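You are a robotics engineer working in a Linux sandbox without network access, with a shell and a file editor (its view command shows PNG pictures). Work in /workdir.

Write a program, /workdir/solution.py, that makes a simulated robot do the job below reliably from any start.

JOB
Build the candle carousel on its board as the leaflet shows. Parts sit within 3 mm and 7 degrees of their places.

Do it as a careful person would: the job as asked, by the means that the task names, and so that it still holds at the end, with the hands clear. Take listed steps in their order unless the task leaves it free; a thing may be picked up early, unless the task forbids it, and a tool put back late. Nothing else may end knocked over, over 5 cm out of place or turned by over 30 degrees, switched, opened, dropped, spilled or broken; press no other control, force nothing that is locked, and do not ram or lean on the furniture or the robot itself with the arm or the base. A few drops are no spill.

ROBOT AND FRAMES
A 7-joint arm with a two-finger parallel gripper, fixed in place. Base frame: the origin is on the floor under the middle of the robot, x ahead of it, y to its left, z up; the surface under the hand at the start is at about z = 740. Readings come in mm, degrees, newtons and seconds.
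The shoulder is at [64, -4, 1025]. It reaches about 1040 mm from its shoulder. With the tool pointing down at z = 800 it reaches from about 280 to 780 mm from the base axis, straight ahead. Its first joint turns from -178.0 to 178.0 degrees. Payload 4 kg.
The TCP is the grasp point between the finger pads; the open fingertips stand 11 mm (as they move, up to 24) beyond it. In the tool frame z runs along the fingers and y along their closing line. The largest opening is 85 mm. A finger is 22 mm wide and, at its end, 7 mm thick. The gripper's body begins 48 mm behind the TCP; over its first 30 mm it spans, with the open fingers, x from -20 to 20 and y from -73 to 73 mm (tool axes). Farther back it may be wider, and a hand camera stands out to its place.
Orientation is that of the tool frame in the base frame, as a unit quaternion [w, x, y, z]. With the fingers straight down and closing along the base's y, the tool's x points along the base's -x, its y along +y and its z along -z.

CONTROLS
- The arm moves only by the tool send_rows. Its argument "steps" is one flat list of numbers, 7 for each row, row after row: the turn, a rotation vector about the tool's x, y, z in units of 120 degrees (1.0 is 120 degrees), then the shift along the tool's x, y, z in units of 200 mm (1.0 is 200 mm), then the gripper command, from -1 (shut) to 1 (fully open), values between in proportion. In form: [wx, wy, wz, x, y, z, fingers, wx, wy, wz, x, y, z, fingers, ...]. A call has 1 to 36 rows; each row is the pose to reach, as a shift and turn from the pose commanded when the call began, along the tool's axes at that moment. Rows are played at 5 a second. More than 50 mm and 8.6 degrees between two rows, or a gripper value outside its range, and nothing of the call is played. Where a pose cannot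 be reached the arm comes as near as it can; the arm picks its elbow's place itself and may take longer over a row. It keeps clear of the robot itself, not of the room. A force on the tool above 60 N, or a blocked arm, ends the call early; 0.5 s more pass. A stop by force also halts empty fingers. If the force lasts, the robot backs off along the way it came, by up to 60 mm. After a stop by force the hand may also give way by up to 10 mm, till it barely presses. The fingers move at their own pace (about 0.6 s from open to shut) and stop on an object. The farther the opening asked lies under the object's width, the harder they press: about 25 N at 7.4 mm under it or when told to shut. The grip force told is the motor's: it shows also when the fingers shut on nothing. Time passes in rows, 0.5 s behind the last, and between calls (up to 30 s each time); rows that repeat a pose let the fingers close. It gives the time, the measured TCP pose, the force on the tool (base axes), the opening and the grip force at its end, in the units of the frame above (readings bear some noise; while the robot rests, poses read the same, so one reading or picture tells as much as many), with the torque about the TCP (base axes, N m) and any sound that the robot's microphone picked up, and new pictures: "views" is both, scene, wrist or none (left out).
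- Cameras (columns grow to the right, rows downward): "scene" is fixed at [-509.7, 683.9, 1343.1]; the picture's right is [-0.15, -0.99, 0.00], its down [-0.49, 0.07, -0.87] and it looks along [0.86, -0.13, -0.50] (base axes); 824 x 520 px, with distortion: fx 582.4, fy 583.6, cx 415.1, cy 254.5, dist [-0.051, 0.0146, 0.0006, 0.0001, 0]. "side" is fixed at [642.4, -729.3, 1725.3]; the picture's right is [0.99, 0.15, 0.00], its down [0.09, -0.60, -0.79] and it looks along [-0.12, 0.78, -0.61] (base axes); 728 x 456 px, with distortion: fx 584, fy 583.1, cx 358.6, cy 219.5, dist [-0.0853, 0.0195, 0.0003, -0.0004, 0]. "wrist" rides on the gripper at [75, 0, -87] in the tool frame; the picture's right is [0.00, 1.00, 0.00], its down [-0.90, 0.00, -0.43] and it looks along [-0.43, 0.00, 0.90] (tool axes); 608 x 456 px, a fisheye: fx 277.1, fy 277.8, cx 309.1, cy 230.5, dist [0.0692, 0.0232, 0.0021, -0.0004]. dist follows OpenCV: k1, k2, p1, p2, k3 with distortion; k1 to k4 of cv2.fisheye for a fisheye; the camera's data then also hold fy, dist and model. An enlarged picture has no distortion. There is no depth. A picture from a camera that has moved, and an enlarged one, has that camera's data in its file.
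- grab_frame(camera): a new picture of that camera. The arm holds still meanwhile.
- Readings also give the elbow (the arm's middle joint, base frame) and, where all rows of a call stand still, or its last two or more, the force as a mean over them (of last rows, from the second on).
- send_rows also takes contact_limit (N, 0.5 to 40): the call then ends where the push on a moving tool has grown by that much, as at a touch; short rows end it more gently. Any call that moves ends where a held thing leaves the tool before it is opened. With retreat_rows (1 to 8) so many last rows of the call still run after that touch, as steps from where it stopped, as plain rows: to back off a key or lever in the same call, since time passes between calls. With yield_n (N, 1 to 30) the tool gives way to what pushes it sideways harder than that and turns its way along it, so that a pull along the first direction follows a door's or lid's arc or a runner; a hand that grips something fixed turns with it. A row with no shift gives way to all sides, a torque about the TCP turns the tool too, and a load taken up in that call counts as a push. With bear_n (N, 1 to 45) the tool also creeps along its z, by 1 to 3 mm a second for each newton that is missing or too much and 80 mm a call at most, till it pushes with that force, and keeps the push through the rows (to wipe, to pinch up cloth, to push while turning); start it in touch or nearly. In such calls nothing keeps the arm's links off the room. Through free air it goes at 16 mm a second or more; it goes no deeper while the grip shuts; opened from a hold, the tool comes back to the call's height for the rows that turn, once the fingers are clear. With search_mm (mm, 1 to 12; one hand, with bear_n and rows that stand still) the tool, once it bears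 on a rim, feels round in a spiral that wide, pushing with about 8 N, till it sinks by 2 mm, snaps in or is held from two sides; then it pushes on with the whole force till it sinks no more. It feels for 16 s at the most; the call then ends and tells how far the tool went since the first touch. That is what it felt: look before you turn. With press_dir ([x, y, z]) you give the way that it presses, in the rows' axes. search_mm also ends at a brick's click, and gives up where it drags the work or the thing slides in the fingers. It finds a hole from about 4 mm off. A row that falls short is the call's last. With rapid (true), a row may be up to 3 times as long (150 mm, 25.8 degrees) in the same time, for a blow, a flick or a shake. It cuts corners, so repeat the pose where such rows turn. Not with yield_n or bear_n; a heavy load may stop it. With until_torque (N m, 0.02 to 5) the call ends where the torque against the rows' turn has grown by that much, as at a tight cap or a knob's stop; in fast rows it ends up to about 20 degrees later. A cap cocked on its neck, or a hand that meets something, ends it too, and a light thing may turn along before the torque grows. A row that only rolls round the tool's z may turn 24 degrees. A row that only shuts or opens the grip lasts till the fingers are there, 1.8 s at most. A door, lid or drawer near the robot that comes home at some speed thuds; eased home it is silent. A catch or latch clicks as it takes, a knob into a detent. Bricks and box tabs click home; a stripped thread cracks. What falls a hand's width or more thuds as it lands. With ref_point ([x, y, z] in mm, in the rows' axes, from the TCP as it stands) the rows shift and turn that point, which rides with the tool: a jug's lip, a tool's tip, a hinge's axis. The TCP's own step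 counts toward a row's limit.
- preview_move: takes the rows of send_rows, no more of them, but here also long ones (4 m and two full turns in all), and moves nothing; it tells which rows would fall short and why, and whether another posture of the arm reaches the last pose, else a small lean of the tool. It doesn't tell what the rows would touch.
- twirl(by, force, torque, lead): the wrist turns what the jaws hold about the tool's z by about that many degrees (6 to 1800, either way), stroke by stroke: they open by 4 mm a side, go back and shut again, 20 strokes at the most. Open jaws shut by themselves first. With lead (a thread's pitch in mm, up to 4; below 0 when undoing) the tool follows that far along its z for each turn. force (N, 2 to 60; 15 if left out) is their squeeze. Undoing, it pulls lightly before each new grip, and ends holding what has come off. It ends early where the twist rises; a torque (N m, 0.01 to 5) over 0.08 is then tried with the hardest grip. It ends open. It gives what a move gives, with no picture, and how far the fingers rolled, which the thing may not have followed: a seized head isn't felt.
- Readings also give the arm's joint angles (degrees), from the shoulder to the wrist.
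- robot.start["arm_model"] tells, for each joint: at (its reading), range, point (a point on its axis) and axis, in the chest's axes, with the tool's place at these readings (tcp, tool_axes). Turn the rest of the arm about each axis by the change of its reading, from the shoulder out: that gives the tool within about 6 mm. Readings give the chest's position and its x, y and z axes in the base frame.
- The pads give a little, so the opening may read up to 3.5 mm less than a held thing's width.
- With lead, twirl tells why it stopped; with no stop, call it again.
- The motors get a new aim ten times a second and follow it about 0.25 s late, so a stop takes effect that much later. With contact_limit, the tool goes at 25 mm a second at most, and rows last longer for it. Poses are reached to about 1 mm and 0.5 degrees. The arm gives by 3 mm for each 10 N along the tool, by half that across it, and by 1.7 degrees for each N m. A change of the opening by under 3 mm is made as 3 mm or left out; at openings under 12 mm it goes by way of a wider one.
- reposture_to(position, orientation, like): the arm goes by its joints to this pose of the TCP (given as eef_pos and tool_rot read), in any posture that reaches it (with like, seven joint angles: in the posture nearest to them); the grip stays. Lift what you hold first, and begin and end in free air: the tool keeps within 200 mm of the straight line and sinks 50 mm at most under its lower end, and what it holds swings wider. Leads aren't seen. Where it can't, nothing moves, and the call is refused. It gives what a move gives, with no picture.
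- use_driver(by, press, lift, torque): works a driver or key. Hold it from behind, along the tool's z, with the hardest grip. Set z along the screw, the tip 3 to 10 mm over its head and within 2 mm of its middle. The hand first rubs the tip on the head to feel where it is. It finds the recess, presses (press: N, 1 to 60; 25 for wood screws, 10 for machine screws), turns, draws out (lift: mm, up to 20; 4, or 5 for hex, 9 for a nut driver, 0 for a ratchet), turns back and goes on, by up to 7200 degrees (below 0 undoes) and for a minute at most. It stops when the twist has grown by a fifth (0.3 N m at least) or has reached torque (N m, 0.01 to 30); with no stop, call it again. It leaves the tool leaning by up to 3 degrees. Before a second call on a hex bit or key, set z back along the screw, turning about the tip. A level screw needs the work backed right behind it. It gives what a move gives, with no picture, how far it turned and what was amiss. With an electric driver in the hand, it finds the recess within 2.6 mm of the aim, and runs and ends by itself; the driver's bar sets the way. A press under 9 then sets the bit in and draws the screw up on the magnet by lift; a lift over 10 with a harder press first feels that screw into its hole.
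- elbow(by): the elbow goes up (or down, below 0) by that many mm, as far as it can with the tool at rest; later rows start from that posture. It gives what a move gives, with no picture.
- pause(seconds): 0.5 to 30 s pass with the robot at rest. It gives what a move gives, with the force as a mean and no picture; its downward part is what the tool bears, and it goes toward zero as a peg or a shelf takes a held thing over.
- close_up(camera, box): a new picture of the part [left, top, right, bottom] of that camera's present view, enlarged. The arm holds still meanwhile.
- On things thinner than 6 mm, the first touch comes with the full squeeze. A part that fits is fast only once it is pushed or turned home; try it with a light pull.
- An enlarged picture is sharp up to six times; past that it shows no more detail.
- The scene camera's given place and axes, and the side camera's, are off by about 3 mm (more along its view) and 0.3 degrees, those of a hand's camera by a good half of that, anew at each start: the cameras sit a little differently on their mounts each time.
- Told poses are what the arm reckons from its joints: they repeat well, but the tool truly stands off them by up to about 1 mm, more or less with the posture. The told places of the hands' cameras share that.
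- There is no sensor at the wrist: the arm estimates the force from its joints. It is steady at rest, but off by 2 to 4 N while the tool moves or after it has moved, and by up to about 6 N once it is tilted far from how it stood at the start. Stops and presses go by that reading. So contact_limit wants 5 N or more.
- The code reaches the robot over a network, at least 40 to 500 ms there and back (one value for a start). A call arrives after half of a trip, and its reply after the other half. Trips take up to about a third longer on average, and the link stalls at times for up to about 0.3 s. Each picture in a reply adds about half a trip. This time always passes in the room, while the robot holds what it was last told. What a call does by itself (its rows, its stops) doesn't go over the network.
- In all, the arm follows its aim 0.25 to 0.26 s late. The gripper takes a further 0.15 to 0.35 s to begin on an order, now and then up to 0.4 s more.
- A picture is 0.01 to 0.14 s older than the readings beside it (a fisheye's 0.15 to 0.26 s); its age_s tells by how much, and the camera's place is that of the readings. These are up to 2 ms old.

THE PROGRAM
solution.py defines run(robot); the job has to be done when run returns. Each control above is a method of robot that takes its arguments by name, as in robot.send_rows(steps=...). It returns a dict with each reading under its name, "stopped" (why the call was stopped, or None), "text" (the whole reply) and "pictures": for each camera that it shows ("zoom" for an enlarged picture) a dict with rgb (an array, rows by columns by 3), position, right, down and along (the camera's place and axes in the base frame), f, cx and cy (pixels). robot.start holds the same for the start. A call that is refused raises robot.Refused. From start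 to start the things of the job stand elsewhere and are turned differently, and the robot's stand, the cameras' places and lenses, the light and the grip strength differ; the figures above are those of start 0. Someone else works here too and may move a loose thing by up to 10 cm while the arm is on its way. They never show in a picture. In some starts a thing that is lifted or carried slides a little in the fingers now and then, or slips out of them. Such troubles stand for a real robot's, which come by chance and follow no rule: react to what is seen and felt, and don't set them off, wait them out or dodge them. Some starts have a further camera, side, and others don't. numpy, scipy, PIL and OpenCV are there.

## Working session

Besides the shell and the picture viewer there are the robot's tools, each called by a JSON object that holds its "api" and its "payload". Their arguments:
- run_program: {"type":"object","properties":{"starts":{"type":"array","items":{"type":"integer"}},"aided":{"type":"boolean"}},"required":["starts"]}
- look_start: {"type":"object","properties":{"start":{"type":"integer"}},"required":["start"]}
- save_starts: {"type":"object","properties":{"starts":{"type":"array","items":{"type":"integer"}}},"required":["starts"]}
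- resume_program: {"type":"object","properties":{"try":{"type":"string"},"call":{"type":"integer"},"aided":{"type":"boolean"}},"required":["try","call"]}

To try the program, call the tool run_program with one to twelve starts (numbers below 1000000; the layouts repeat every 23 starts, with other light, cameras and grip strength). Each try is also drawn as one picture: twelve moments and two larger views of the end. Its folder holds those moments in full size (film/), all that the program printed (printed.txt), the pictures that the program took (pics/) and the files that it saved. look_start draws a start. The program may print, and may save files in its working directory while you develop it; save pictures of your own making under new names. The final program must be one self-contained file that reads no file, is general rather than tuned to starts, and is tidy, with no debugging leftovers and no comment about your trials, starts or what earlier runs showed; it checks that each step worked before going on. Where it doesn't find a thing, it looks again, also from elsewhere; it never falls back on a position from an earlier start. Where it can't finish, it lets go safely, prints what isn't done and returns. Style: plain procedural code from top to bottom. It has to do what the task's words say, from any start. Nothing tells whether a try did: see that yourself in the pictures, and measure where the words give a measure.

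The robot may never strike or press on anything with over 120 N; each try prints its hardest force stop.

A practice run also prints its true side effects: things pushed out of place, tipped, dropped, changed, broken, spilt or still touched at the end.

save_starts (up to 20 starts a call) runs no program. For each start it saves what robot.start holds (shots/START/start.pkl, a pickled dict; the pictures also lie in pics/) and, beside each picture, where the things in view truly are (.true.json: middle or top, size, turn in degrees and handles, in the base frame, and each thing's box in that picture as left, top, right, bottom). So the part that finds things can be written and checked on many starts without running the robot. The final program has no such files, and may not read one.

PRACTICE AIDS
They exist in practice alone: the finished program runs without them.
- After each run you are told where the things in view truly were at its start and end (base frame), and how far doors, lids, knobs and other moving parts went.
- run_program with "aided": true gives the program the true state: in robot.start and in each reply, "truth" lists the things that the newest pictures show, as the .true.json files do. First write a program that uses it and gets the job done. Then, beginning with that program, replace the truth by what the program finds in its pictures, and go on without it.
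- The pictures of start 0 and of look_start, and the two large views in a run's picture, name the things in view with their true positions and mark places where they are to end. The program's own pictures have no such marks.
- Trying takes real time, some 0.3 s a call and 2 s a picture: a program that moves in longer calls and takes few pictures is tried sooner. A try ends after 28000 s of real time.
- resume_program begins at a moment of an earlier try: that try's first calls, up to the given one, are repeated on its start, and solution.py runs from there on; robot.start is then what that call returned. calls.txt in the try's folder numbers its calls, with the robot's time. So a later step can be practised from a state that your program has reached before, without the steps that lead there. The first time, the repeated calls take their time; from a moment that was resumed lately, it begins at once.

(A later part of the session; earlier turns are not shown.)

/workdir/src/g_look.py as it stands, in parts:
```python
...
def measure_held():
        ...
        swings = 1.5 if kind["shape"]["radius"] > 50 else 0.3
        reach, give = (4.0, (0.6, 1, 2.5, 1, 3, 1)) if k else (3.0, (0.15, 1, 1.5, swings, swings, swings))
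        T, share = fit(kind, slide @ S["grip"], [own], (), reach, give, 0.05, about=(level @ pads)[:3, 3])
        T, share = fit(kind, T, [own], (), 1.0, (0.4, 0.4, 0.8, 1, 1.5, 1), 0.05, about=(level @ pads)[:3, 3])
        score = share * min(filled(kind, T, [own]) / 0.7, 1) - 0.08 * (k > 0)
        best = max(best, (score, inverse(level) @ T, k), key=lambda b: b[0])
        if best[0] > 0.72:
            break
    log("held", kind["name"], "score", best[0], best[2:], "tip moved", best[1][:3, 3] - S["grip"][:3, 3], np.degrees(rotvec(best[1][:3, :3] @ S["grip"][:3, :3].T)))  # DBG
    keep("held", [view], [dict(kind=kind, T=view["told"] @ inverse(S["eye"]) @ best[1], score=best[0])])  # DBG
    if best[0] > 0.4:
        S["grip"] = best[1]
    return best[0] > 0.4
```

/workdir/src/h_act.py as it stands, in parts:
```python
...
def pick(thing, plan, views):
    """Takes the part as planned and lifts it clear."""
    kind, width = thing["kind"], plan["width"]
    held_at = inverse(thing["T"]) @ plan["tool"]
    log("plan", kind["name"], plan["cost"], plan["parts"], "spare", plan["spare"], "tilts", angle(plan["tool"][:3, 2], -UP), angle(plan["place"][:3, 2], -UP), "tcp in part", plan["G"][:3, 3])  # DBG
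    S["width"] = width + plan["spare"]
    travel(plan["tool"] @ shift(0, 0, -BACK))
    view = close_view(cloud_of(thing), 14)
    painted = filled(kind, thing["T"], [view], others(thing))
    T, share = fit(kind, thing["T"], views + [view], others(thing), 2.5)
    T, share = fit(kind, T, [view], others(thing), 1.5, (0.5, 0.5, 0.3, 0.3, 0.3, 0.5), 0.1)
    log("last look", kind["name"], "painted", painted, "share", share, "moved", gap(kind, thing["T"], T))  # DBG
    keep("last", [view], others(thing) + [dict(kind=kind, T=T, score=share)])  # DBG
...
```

{"api": "run_program", "payload": {"starts": [0,1,3,5,7,11]}}

```text
start 0: the program ran to its end; ended at 1316 s after 558 calls; force stops 0; side effects: none; picture: runs/011_start0/film.png
truly, at the start (base frame, mm): carousel tealight middle [20.0, 592.0, 755.0], turned 35.0 degrees; carousel tealight middle [119.0, 520.0, 761.0], turned -148.0 degrees; carousel tealight middle [178.0, 492.0, 761.0], turned 131.0 degrees; carousel tealight middle [240.0, 417.0, 761.0], turned -67.0 degrees; carousel post middle [622.0, 396.0, 832.0], turned -45.0 degrees; carousel post middle [668.0, 350.0, 832.0], turned -45.0 degrees; carousel turntable middle [556.0, 130.0, 776.0], turned -70.0 degrees; little tree middle [749.0, 109.0, 751.0], turned 78.0 degrees; little tree middle [692.0, 484.0, 752.0], turned 138.0 degrees; little tree middle [675.0, 265.0, 770.0], turned -5.0 degrees; carousel beam middle [498.0, 251.0, 757.0], turned 45.0 degrees; carousel spindle middle [761.0, 321.0, 757.0], turned -158.0 degrees; carousel hub middle [295.0, 526.0, 778.0], turned 110.0 degrees; carousel vane middle [229.0, 740.0, 754.0], turned -18.0 degrees; carousel vane middle [168.0, 624.0, 763.0], turned 152.0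 degrees; carousel vane middle [293.0, 680.0, 768.0], turned 45.0 degrees
truly, at the end (base frame, mm): carousel tealight middle [421.0, 364.0, 773.0], turned -78.0 degrees; carousel tealight middle [350.0, 435.0, 773.0], turned 122.0 degrees; carousel tealight middle [420.0, 505.0, 773.0], turned 146.0 degrees; carousel tealight middle [491.0, 435.0, 773.0], turned -39.0 degrees; carousel post middle [467.0, 388.0, 828.0], turned 23.0 degrees; carousel post middle [374.0, 481.0, 828.0], turned -178.0 degrees; carousel turntable middle [421.0, 435.0, 782.0], turned -43.0 degrees; little tree middle [451.0, 428.0, 813.0], turned 140.0 degrees; little tree middle [412.0, 464.0, 813.0], turned 71.0 degrees; little tree middle [400.0, 412.0, 813.0], turned -176.0 degrees; carousel beam middle [421.0, 435.0, 891.0], turned 135.0 degrees; carousel spindle middle [421.0, 435.0, 875.0], turned 72.0 degrees; carousel hub middle [421.0, 436.0, 962.0], turned 77.0 degrees; carousel vane middle [370.0, 483.0, 951.0], turned 137.0 degrees; carousel vane middle [436.0, 503.0, 951.0], turned 77.0 degrees; carousel vane middle [355.0, 416.0, 952.0], turned -163.0 degrees
At 1161 s: no grip on the vane.
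At 1257 s: no grip on the vane.
At 1277 s: no grip on the vane.
At 1294 s: no grip on the vane.
At 1316 s: no grip on the vane.
Not done: vane

start 1: the program ran to its end; ended at 1741 s after 714 calls; force stops 0; side effects: none; picture: runs/011_start1/film.png
truly, at the start (base frame, mm): carousel tealight middle [75.0, 448.0, 761.0], turned 62.0 degrees; carousel tealight middle [153.0, 505.0, 761.0], turned 92.0 degrees; carousel tealight middle [177.0, 291.0, 757.0], turned 8.0 degrees; carousel tealight middle [281.0, 238.0, 761.0], turned 120.0 degrees; carousel post middle [587.0, 290.0, 832.0], turned -45.0 degrees; carousel post middle [633.0, 244.0, 832.0], turned -45.0 degrees; carousel turntable middle [473.0, 32.0, 775.0], turned -118.0 degrees; little tree middle [686.0, 370.0, 752.0], turned 125.0 degrees; little tree middle [640.0, 147.0, 789.0], turned 55.0 degrees; little tree middle [625.0, 88.0, 789.0], turned -149.0 degrees; carousel beam middle [463.0, 145.0, 757.0], turned 45.0 degrees; carousel spindle middle [745.0, 325.0, 752.0], turned 129.0 degrees; carousel hub middle [252.0, 419.0, 778.0], turned -35.0 degrees; carousel vane middle [193.0, 639.0, 768.0], turned 45.0 degrees; carousel vane middle [225.0, 606.0, 768.0], turned 45.0 degrees; carousel vane middle [258.0, 573.0, 768.0], turned 45.0 degrees
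truly, at the end (base frame, mm): carousel tealight middle [314.0, 330.0, 773.0], turned -32.0 degrees; carousel tealight middle [455.0, 330.0, 773.0], turned 9.0 degrees; carousel tealight middle [385.0, 259.0, 773.0], turned -62.0 degrees; carousel tealight middle [385.0, 400.0, 773.0], turned 166.0 degrees; carousel post middle [432.0, 283.0, 828.0], turned -58.0 degrees; carousel post middle [338.0, 376.0, 828.0], turned 91.0 degrees; carousel turntable middle [385.0, 329.0, 782.0], turned -42.0 degrees; little tree middle [416.0, 323.0, 813.0], turned -128.0 degrees; little tree middle [364.0, 306.0, 813.0], turned 82.0 degrees; little tree middle [376.0, 359.0, 813.0], turned -77.0 degrees; carousel beam middle [384.0, 329.0, 890.0], turned 135.0 degrees; carousel spindle middle [384.0, 329.0, 875.0], turned 62.0 degrees; carousel hub middle [383.0, 329.0, 962.0], turned -8.0 degrees; carousel vane middle [426.0, 384.0, 952.0], turned 52.0 degrees; carousel vane middle [315.0, 339.0, 951.0], turned 172.0 degrees; carousel vane middle [451.0, 320.0, 953.0], turned -8.0 degrees
At 122 s: the tealight could not be lifted.
At 1214 s: no room to set the vane in as it is held.
At 1411 s: no room to set the vane in as it is held.
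At 1440 s: the vane is not where it was seen.
At 1740 s: the hand was stopped on its way.
Not done: vane

start 3: the program ran to its end; ended at 683 s after 307 calls; force stops 0; side effects: none; picture: runs/011_start3/film.png
truly, at the start (base frame, mm): carousel tealight middle [357.0, 313.0, 761.0], turned 90.0 degrees; carousel tealight middle [279.0, 317.0, 756.0], turned -36.0 degrees; carousel tealight middle [280.0, 126.0, 757.0], turned 145.0 degrees; carousel tealight middle [279.0, -13.0, 756.0], turned -80.0 degrees; carousel post middle [570.0, -210.0, 832.0], turned -94.0 degrees; carousel post middle [570.0, -275.0, 832.0], turned -90.0 degrees; carousel turntable middle [367.0, -401.0, 776.0], turned 165.0 degrees; little tree middle [522.0, -407.0, 789.0], turned -99.0 degrees; little tree middle [535.0, -303.0, 773.0], turned 68.0 degrees; little tree middle [509.0, -281.0, 769.0], turned -28.0 degrees; carousel beam middle [363.0, -243.0, 757.0], turned 24.0 degrees; carousel spindle middle [585.0, -237.0, 784.0], turned -79.0 degrees; carousel hub middle [425.0, 160.0, 778.0], turned -90.0 degrees; carousel vane middle [538.0, 315.0, 768.0], turned 0.0 degrees; carousel vane middle [538.0, 269.0, 768.0], turned 0.0 degrees; carousel vane middle [430.0, 267.0, 763.0], turned 93.0 degrees
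truly, at the end (base frame, mm): carousel tealight middle [506.0, 10.0, 773.0], turned 79.0 degrees; carousel tealight middle [406.0, -91.0, 773.0], turned 146.0 degrees; carousel tealight middle [506.0, -90.0, 773.0], turned 118.0 degrees; carousel tealight middle [405.0, 9.0, 773.0], turned 41.0 degrees; carousel post middle [570.0, -210.0, 832.0], turned -94.0 degrees; carousel post middle [570.0, -275.0, 832.0], turned -90.0 degrees; carousel turntable middle [456.0, -40.0, 782.0], turned -94.0 degrees; little tree middle [469.0, -68.0, 813.0], turned -112.0 degrees; little tree middle [473.0, -15.0, 813.0], turned -88.0 degrees; little tree middle [536.0, -308.0, 764.0], turned 9.0 degrees; carousel beam middle [363.0, -243.0, 757.0], turned 24.0 degrees; carousel spindle middle [595.0, -55.0, 764.0], turned -1.0 degrees; carousel hub middle [427.0, 166.0, 778.0], turned -89.0 degrees; carousel vane middle [538.0, 315.0, 768.0], turned 0.0 degrees; carousel vane middle [538.0, 269.0, 768.0], turned 0.0 degrees; carousel vane middle [430.0, 267.0, 763.0], turned 93.0 degrees
At 435 s: something lies where the spindle was to be laid.
At 450 s: something lies where the spindle was to be laid.
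At 570 s: the hand was stopped on its way.
At 670 s: no grip on the tree.
At 683 s: no grip on the tree.
Not done: tree, post, post, beam, spindle, hub, vane, vane, vane, vane, vane, vane

start 5: the program ran to its end; ended at 1208 s after 579 calls; force stops 0; side effects: none; picture: runs/011_start5/film.png
truly, at the start (base frame, mm): carousel tealight middle [385.0, 264.0, 761.0], turned -62.0 degrees; carousel tealight middle [277.0, 326.0, 755.0], turned -117.0 degrees; carousel tealight middle [319.0, -15.0, 761.0], turned -33.0 degrees; carousel tealight middle [352.0, 169.0, 761.0], turned -145.0 degrees; carousel post middle [570.0, -210.0, 832.0], turned -90.0 degrees; carousel post middle [570.0, -275.0, 832.0], turned -90.0 degrees; carousel turntable middle [354.0, -309.0, 776.0], turned 138.0 degrees; little tree middle [515.0, -367.0, 789.0], turned 155.0 degrees; little tree middle [613.0, -207.0, 789.0], turned 16.0 degrees; little tree middle [434.0, -312.0, 768.0], turned 111.0 degrees; carousel beam middle [380.0, -225.0, 757.0], turned 0.0 degrees; carousel spindle middle [461.0, -411.0, 764.0], turned 94.0 degrees; carousel hub middle [429.0, 187.0, 778.0], turned -169.0 degrees; carousel vane middle [538.0, 315.0, 768.0], turned 0.0 degrees; carousel vane middle [538.0, 269.0, 768.0], turned 0.0 degrees; carousel vane middle [538.0, 223.0, 768.0], turned 0.0 degrees
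truly, at the end (base frame, mm): carousel tealight middle [505.0, -90.0, 773.0], turned -148.0 degrees; carousel tealight middle [405.0, -89.0, 773.0], turned 137.0 degrees; carousel tealight middle [505.0, 10.0, 773.0], turned -42.0 degrees; carousel tealight middle [405.0, 11.0, 773.0], turned -131.0 degrees; carousel post middle [457.0, -105.0, 828.0], turned -85.0 degrees; carousel post middle [457.0, 26.0, 828.0], turned -55.0 degrees; carousel turntable middle [455.0, -40.0, 782.0], turned 148.0 degrees; little tree middle [471.0, -13.0, 813.0], turned -115.0 degrees; little tree middle [424.0, -39.0, 813.0], turned 20.0 degrees; little tree middle [469.0, -67.0, 813.0], turned -129.0 degrees; carousel beam middle [460.0, -39.0, 891.0], turned -90.0 degrees; carousel spindle middle [460.0, -39.0, 875.0], turned 178.0 degrees; carousel hub middle [465.0, -39.0, 962.0], turned 151.0 degrees; carousel vane middle [524.0, -72.0, 948.0], turned -29.0 degrees; carousel vane middle [465.0, -108.0, 952.0], turned -89.0 degrees; carousel vane middle [364.0, 159.0, 764.0], turned 123.0 degrees
At 906 s: the vane does not sit right.
At 913 s: no grip on the vane.
At 1049 s: the vane does not go into its seat.
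At 1072 s: the vane is not where it was seen.
At 1207 s: no grip on the vane.
Not done: vane, vane

start 7: the program ran to its end; ended at 1074 s after 481 calls; force stops 0; side effects: none; picture: runs/011_start7/film.png
truly, at the start (base frame, mm): carousel tealight middle [147.0, 522.0, 761.0], turned -146.0 degrees; carousel tealight middle [217.0, 477.0, 761.0], turned 172.0 degrees; carousel tealight middle [341.0, 401.0, 761.0], turned 48.0 degrees; carousel tealight middle [268.0, 267.0, 756.0], turned -137.0 degrees; carousel post middle [657.0, 290.0, 832.0], turned -45.0 degrees; carousel post middle [703.0, 244.0, 832.0], turned -45.0 degrees; carousel turntable middle [642.0, 17.0, 776.0], turned 105.0 degrees; little tree middle [844.0, 273.0, 752.0], turned -61.0 degrees; little tree middle [800.0, 169.0, 789.0], turned 55.0 degrees; little tree middle [542.0, 207.0, 789.0], turned 47.0 degrees; carousel beam middle [534.0, 145.0, 757.0], turned 45.0 degrees; carousel spindle middle [589.0, 267.0, 769.0], turned -169.0 degrees; carousel hub middle [250.0, 392.0, 778.0], turned 146.0 degrees; carousel vane middle [263.0, 639.0, 768.0], turned 45.0 degrees; carousel vane middle [296.0, 606.0, 768.0], turned 45.0 degrees; carousel vane middle [328.0, 574.0, 768.0], turned 45.0 degrees
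truly, at the end (base frame, mm): carousel tealight middle [527.0, 329.0, 773.0], turned 132.0 degrees; carousel tealight middle [455.0, 258.0, 773.0], turned 100.0 degrees; carousel tealight middle [385.0, 329.0, 773.0], turned 56.0 degrees; carousel tealight middle [456.0, 400.0, 773.0], turned 149.0 degrees; carousel post middle [409.0, 376.0, 828.0], turned -31.0 degrees; carousel post middle [503.0, 282.0, 828.0], turned -149.0 degrees; carousel turntable middle [456.0, 329.0, 782.0], turned 73.0 degrees; little tree middle [486.0, 320.0, 813.0], turned 88.0 degrees; little tree middle [449.0, 359.0, 813.0], turned 147.0 degrees; little tree middle [433.0, 308.0, 813.0], turned 60.0 degrees; carousel beam middle [456.0, 329.0, 890.0], turned -45.0 degrees; carousel spindle middle [456.0, 329.0, 875.0], turned 167.0 degrees; carousel hub middle [455.0, 330.0, 962.0], turned 136.0 degrees; carousel vane middle [521.0, 349.0, 952.0], turned 16.0 degrees; carousel vane middle [406.0, 378.0, 951.0], turned 136.0 degrees; carousel vane middle [328.0, 573.0, 768.0], turned 45.0 degrees
At 146 s: the fingers missed the tealight.
At 188 s: the tealight is not where it was seen.
At 952 s: the vane does not sit right.
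At 1000 s: no grip on the vane.
At 1073 s: no grip on the vane.
Not done: vane, vane, vane

start 11: the program ran to its end; ended at 1162 s after 504 calls; force stops 0; side effects: none; picture: runs/011_start11/film.png
truly, at the start (base frame, mm): carousel tealight middle [65.0, 601.0, 761.0], turned 123.0 degrees; carousel tealight middle [138.0, 537.0, 761.0], turned 157.0 degrees; carousel tealight middle [281.0, 352.0, 761.0], turned -49.0 degrees; carousel tealight middle [199.0, 470.0, 761.0], turned -156.0 degrees; carousel post middle [622.0, 396.0, 832.0], turned -45.0 degrees; carousel post middle [668.0, 350.0, 832.0], turned -45.0 degrees; carousel turntable middle [549.0, 105.0, 776.0], turned 23.0 degrees; little tree middle [678.0, 299.0, 789.0], turned 139.0 degrees; little tree middle [721.0, 487.0, 751.0], turned 166.0 degrees; little tree middle [740.0, 375.0, 777.0], turned -73.0 degrees; carousel beam middle [465.0, 256.0, 757.0], turned -150.0 degrees; carousel spindle middle [604.0, 223.0, 764.0], turned -151.0 degrees; carousel hub middle [258.0, 555.0, 778.0], turned -45.0 degrees; carousel vane middle [254.0, 773.0, 762.0], turned 83.0 degrees; carousel vane middle [143.0, 663.0, 755.0], turned 146.0 degrees; carousel vane middle [293.0, 680.0, 768.0], turned 45.0 degrees
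truly, at the end (base frame, mm): carousel tealight middle [349.0, 435.0, 773.0], turned 117.0 degrees; carousel tealight middle [420.0, 506.0, 773.0], turned 162.0 degrees; carousel tealight middle [492.0, 436.0, 773.0], turned -106.0 degrees; carousel tealight middle [420.0, 365.0, 773.0], turned 126.0 degrees; carousel post middle [467.0, 389.0, 828.0], turned 24.0 degrees; carousel post middle [374.0, 482.0, 828.0], turned -35.0 degrees; carousel turntable middle [421.0, 435.0, 782.0], turned 79.0 degrees; little tree middle [411.0, 465.0, 813.0], turned -155.0 degrees; little tree middle [451.0, 430.0, 813.0], turned 142.0 degrees; little tree middle [401.0, 412.0, 813.0], turned -76.0 degrees; carousel beam middle [420.0, 436.0, 890.0], turned -45.0 degrees; carousel spindle middle [420.0, 436.0, 875.0], turned 103.0 degrees; carousel hub middle [420.0, 437.0, 962.0], turned -44.0 degrees; carousel vane middle [225.0, 473.0, 763.0], turned -134.0 degrees; carousel vane middle [371.0, 485.0, 951.0], turned 136.0 degrees; carousel vane middle [486.0, 455.0, 952.0], turned 16.0 degrees
At 1018 s: no clear way for the hand.
At 1054 s: no clear way for the hand.
At 1090 s: no clear way for the hand.
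At 1126 s: no clear way for the hand.
At 1162 s: no clear way for the hand.
Not done: vane, vane
```

```bash
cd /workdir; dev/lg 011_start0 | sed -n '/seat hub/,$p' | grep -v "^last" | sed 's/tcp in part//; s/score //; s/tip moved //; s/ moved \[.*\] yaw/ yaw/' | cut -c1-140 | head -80
```

```text
=== seat hub go 1 t 838.5 cpu 103.7
inspect hub [-152.83 -24.14 9.15] tilt 0.27 0.97 0.98 moved 3.32 #89
plan hub 0.58 (0.35, 0.06, 0.17) spare 10.0 tilts 0.27 0.0  [-0. -0. 45.]
held hub 0.91 (0.0,) [0.26 0.07 0.23] [0.01 0.15 0.23] #91
built spindle share 0.96 yaw 0.15 at [0.72 -0.06 17.43] tilt 0.1 #92
held hub 0.93 (0.0,) [0.06 -0.07 -0.01] [0.05 0.06 0.1 ] #93
insert hub (0.0, 0.0) height 0.94 force [1.2, 0.0, 5.3] side [1.1 1.41]
built hub share 0.93 yaw 0.07 at [1.18 0.62 166.4 ] tilt 0.09 #94
seated hub 0.95 off 2.29 [0.37 1.32 1.78] tilt 0.2 yaw -0.14 #95
=== seat vane go 1 t 885.1 cpu 107.01
inspect vane [-171.01 82.93 -1.55] tilt 2.1 0.97 0.98 moved 1.06 #96
plan vane 0.83 (0.48, 0.12, 0.23) spare 10.0 tilts 2.1 0.09  [8. 0. 30.65]
held vane 0.96 (0.0,) [0.17 0.08 0.58] [-0.3 0.86 -0. ] #98
built hub share 0.87 yaw 0.0 at [1.67 0.41 166.98] tilt 0.31 #99
held vane 0.95 (0.0,) [0.12 -0.05 0.01] [0.31 0.06 0.07] #100
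insert vane (0.0, 0.0) height -2.25 force [0.7, 0.5, 3.3] side [0.61 -0.17]
seated vane 0.94 off 1.12 [-0.47 -0.32 -0.96] tilt 0.82 yaw -0.03 #101
=== seat vane go 1 t 932.4 cpu 110.42
inspect vane [-350.64 79.54 -15.54] tilt 15.21 0.92 0.95 moved 1.41 #102
plan vane 5.91 (0.61, 4.79, 0.51) spare 5.0 tilts 8.88 0.31  [3. 0. 29.15]
held vane 0.89 (0.0,) [0.86 -0.25 0.01] [0.29 3.46 0.21] #104
built hub share 0.93 yaw 0.15 at [0.48 0.04 167.18] tilt 0.16 #105
held vane 0.91 (0.0,) [-0.08 -0.09 0.02] [-0.41 0.1 0.12] #106
insert vane (0.0, 0.0) height -1.44 force [0.1, 0.3, 4.8] side [-0.37 0.29]
seated vane 0.93 off 1.53 [0.48 0.91 -1.13] tilt 0.58 yaw 0.55 #107
=== seat vane go 1 t 983.2 cpu 112.99
inspect vane [-216.88 82.87 -1.48] tilt 0.99 0.91 0.93 moved 1.58 #108
plan vane 1.08 (0.7, 0.1, 0.28) spare 10.0 tilts 0.99 0.16  [13. 0. 30.65]
held vane 0.94 (0.0,) [0.3 -0.02 0.33] [0.09 0.75 0.03] #110
built hub share 0.8 yaw -3.41 at [-0.31 0.36 167.53] tilt 0.24 #111
held vane 0.97 (0.0,) [-0.01 0.01 -0.06] [-0.09 0.08 0.04] #112
insert vane (0.0, 0.0) height -2.06 force [1.2, 0.3, 2.1] side [0.32 0.61]
seated vane 0.95 off 1.74 [0.29 -0.06 -1.71] tilt 1.02 yaw -3.33 #113
=== seat vane go 1 t 1030.1 cpu 115.74
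inspect vane [-262.74 82.89 -1.38] tilt 1.52 0.91 0.91 moved 1.94 #114
plan vane 1.31 (0.7, 0.12, 0.49) spare 10.0 tilts 1.52 0.24  [13. 0. 30.65]
held vane 0.94 (0.0,) [-0. -0.01 0.12] [-0.55 0.22 0.14] #116
built hub share 0.93 yaw -3.29 at [-0.01 -0.05 167.74] tilt 0.29 #117
held vane 0.94 (0.0,) [0.03 0.02 0.01] [-0.25 0.16 -0.08] #118
insert vane (0.0, 0.0) height -1.85 force [0.7, 0.1, 4.1] side [-0.42 0.47]
seated vane 0.95 off 1.49 [-0.21 -0.52 -1.38] tilt 0.62 yaw -3.52 #119
=== seat vane go 1 t 1077.8 cpu 118.69
inspect vane [-311.76 -45.73 -7.11] tilt 80.6 0.91 0.91 moved 2.99 #120
plan vane 8.44 (1.59, 0.76, 6.09) spare 10.0 tilts 23.27 49.52  [16.68 -26.12 6. ]
held vane 0.95 (0.0,) [-0.13 0.16 -0.21] [0.74 -0.06 -0.19] #122
held vane 0.93 (0.0,) [-0.03 -0.05 0.11] [0.26 -0.02 -0.14] #123
laid vane 0.46
=== seat vane go 2 t 1145.7 cpu 138.52
inspect vane [-124.76 82.92 -1.15] tilt 2.44 0.94 0.95 moved 1.12 #124
TROUBLE no grip on the vane
=== seat vane go 3 t 1160.8 cpu 152.75
inspect vane [-167.12 -98.53 -10.4 ] tilt 36.05 0.95 0.96 moved 2.23 #125
plan vane 1.65 (0.61, 0.74, 0.3) spare 10.0 tilts 36.05 0.29  [13. 0. 29.15]
held vane 0.96 (0.0,) [0.26 -0.1 0.76] [0.31 0.17 -0.06] #127
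built hub share 0.83 yaw -10.05 at [-1.18 1.1 167.36] tilt 0.49 #128
built hub share 0.89 yaw -14.71 at [-1.13 1.02 167.45] tilt 0.47 #129
built hub share 0.88 yaw 4.47 at [-0.7 1.15 167.59] tilt 0.59 #130
held vane 0.94 (0.0,) [-0.16 0.17 -0.17] [-1.08 0.04 0.11] #131
insert vane (0.0, 0.0) height 12.04 force [1.1, 0.9, 2.2] side [0.53 1.15]
built hub share 0.89 yaw 2.24 at [-1.08 0.84 167.5 ] tilt 0.82 #132
held vane 0.95 (0.0,) [-0.05 0.01 0.09] [-0.29 -0.05 0.01] #133
insert vane (0.0, 0.0) height -2.08 force [0.9, 0.9, 4.9] side [0.03 0.67]
seated vane 0.95 off 1.11 [-0.36 -0.36 -0.99] tilt 0.61 yaw 2.04 #134
=== seat vane go 1 t 1241.6 cpu 161.07
inspect vane [-124.74 83.09 -1.15] tilt 2.65 0.97 0.98 moved 0.55 #135
TROUBLE no grip on the vane
=== seat vane go 2 t 1256.7 cpu 169.54
inspect vane [-124.74 83.41 -1.59] tilt 2.59 0.97 0.99 moved 0.64 #136
TROUBLE no grip on the vane
=== seat vane go 3 t 1276.6 cpu 178.34
inspect vane [-124.89 83.42 -1.34] tilt 2.56 0.97 0.98 moved 0.31 #137
TROUBLE no grip on the vane
=== seat vane go 4 t 1294.4 cpu 191.08
inspect vane [-124.69 83.36 -1.34] tilt 2.6 0.97 0.99 moved 0.23 #138
TROUBLE no grip on the vane
```

View /workdir/runs/011_start0/film.png

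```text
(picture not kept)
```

```bash
cd /workdir && wc -l src/*.py && ls dev runs | head -80
```

```text
   87 src/a_math.py
  128 src/b_shape.py
  131 src/c_parts.py
  447 src/d_vision.py
  118 src/e_arm.py
  311 src/f_plan.py
  242 src/g_look.py
  395 src/h_act.py
 1859 total
dev:
C.npy
Tr.npy
calib.pkl
cap1.py
cap2.py
dbg.py
ds.py
ed.py
f1.py
f2.py
f3.py
f4.py
lg
lib.py
ls2.py
m_rec.py
m_tea.py
shapefit.py
show.py
state.py
t_det.py
t_held.py
t_plan.py
t_wb.py
t_why.py
why.py

runs:
002_start0
003_start0
004_start0
004_start14
005_start0
005_start1
006_start0
006_start1
006_start10
006_start11
006_start12
006_start2
006_start3
006_start4
006_start5
006_start6
006_start7
006_start8
007_start0
007_start1
008_start0
008_start2
008_start5
008_start7
009_start0
009_start2
009_start5
009_start7
010_start0
010_start1
010_start2
010_start5
011_start0
011_start1
011_start11
011_start3
011_start5
011_start7
```

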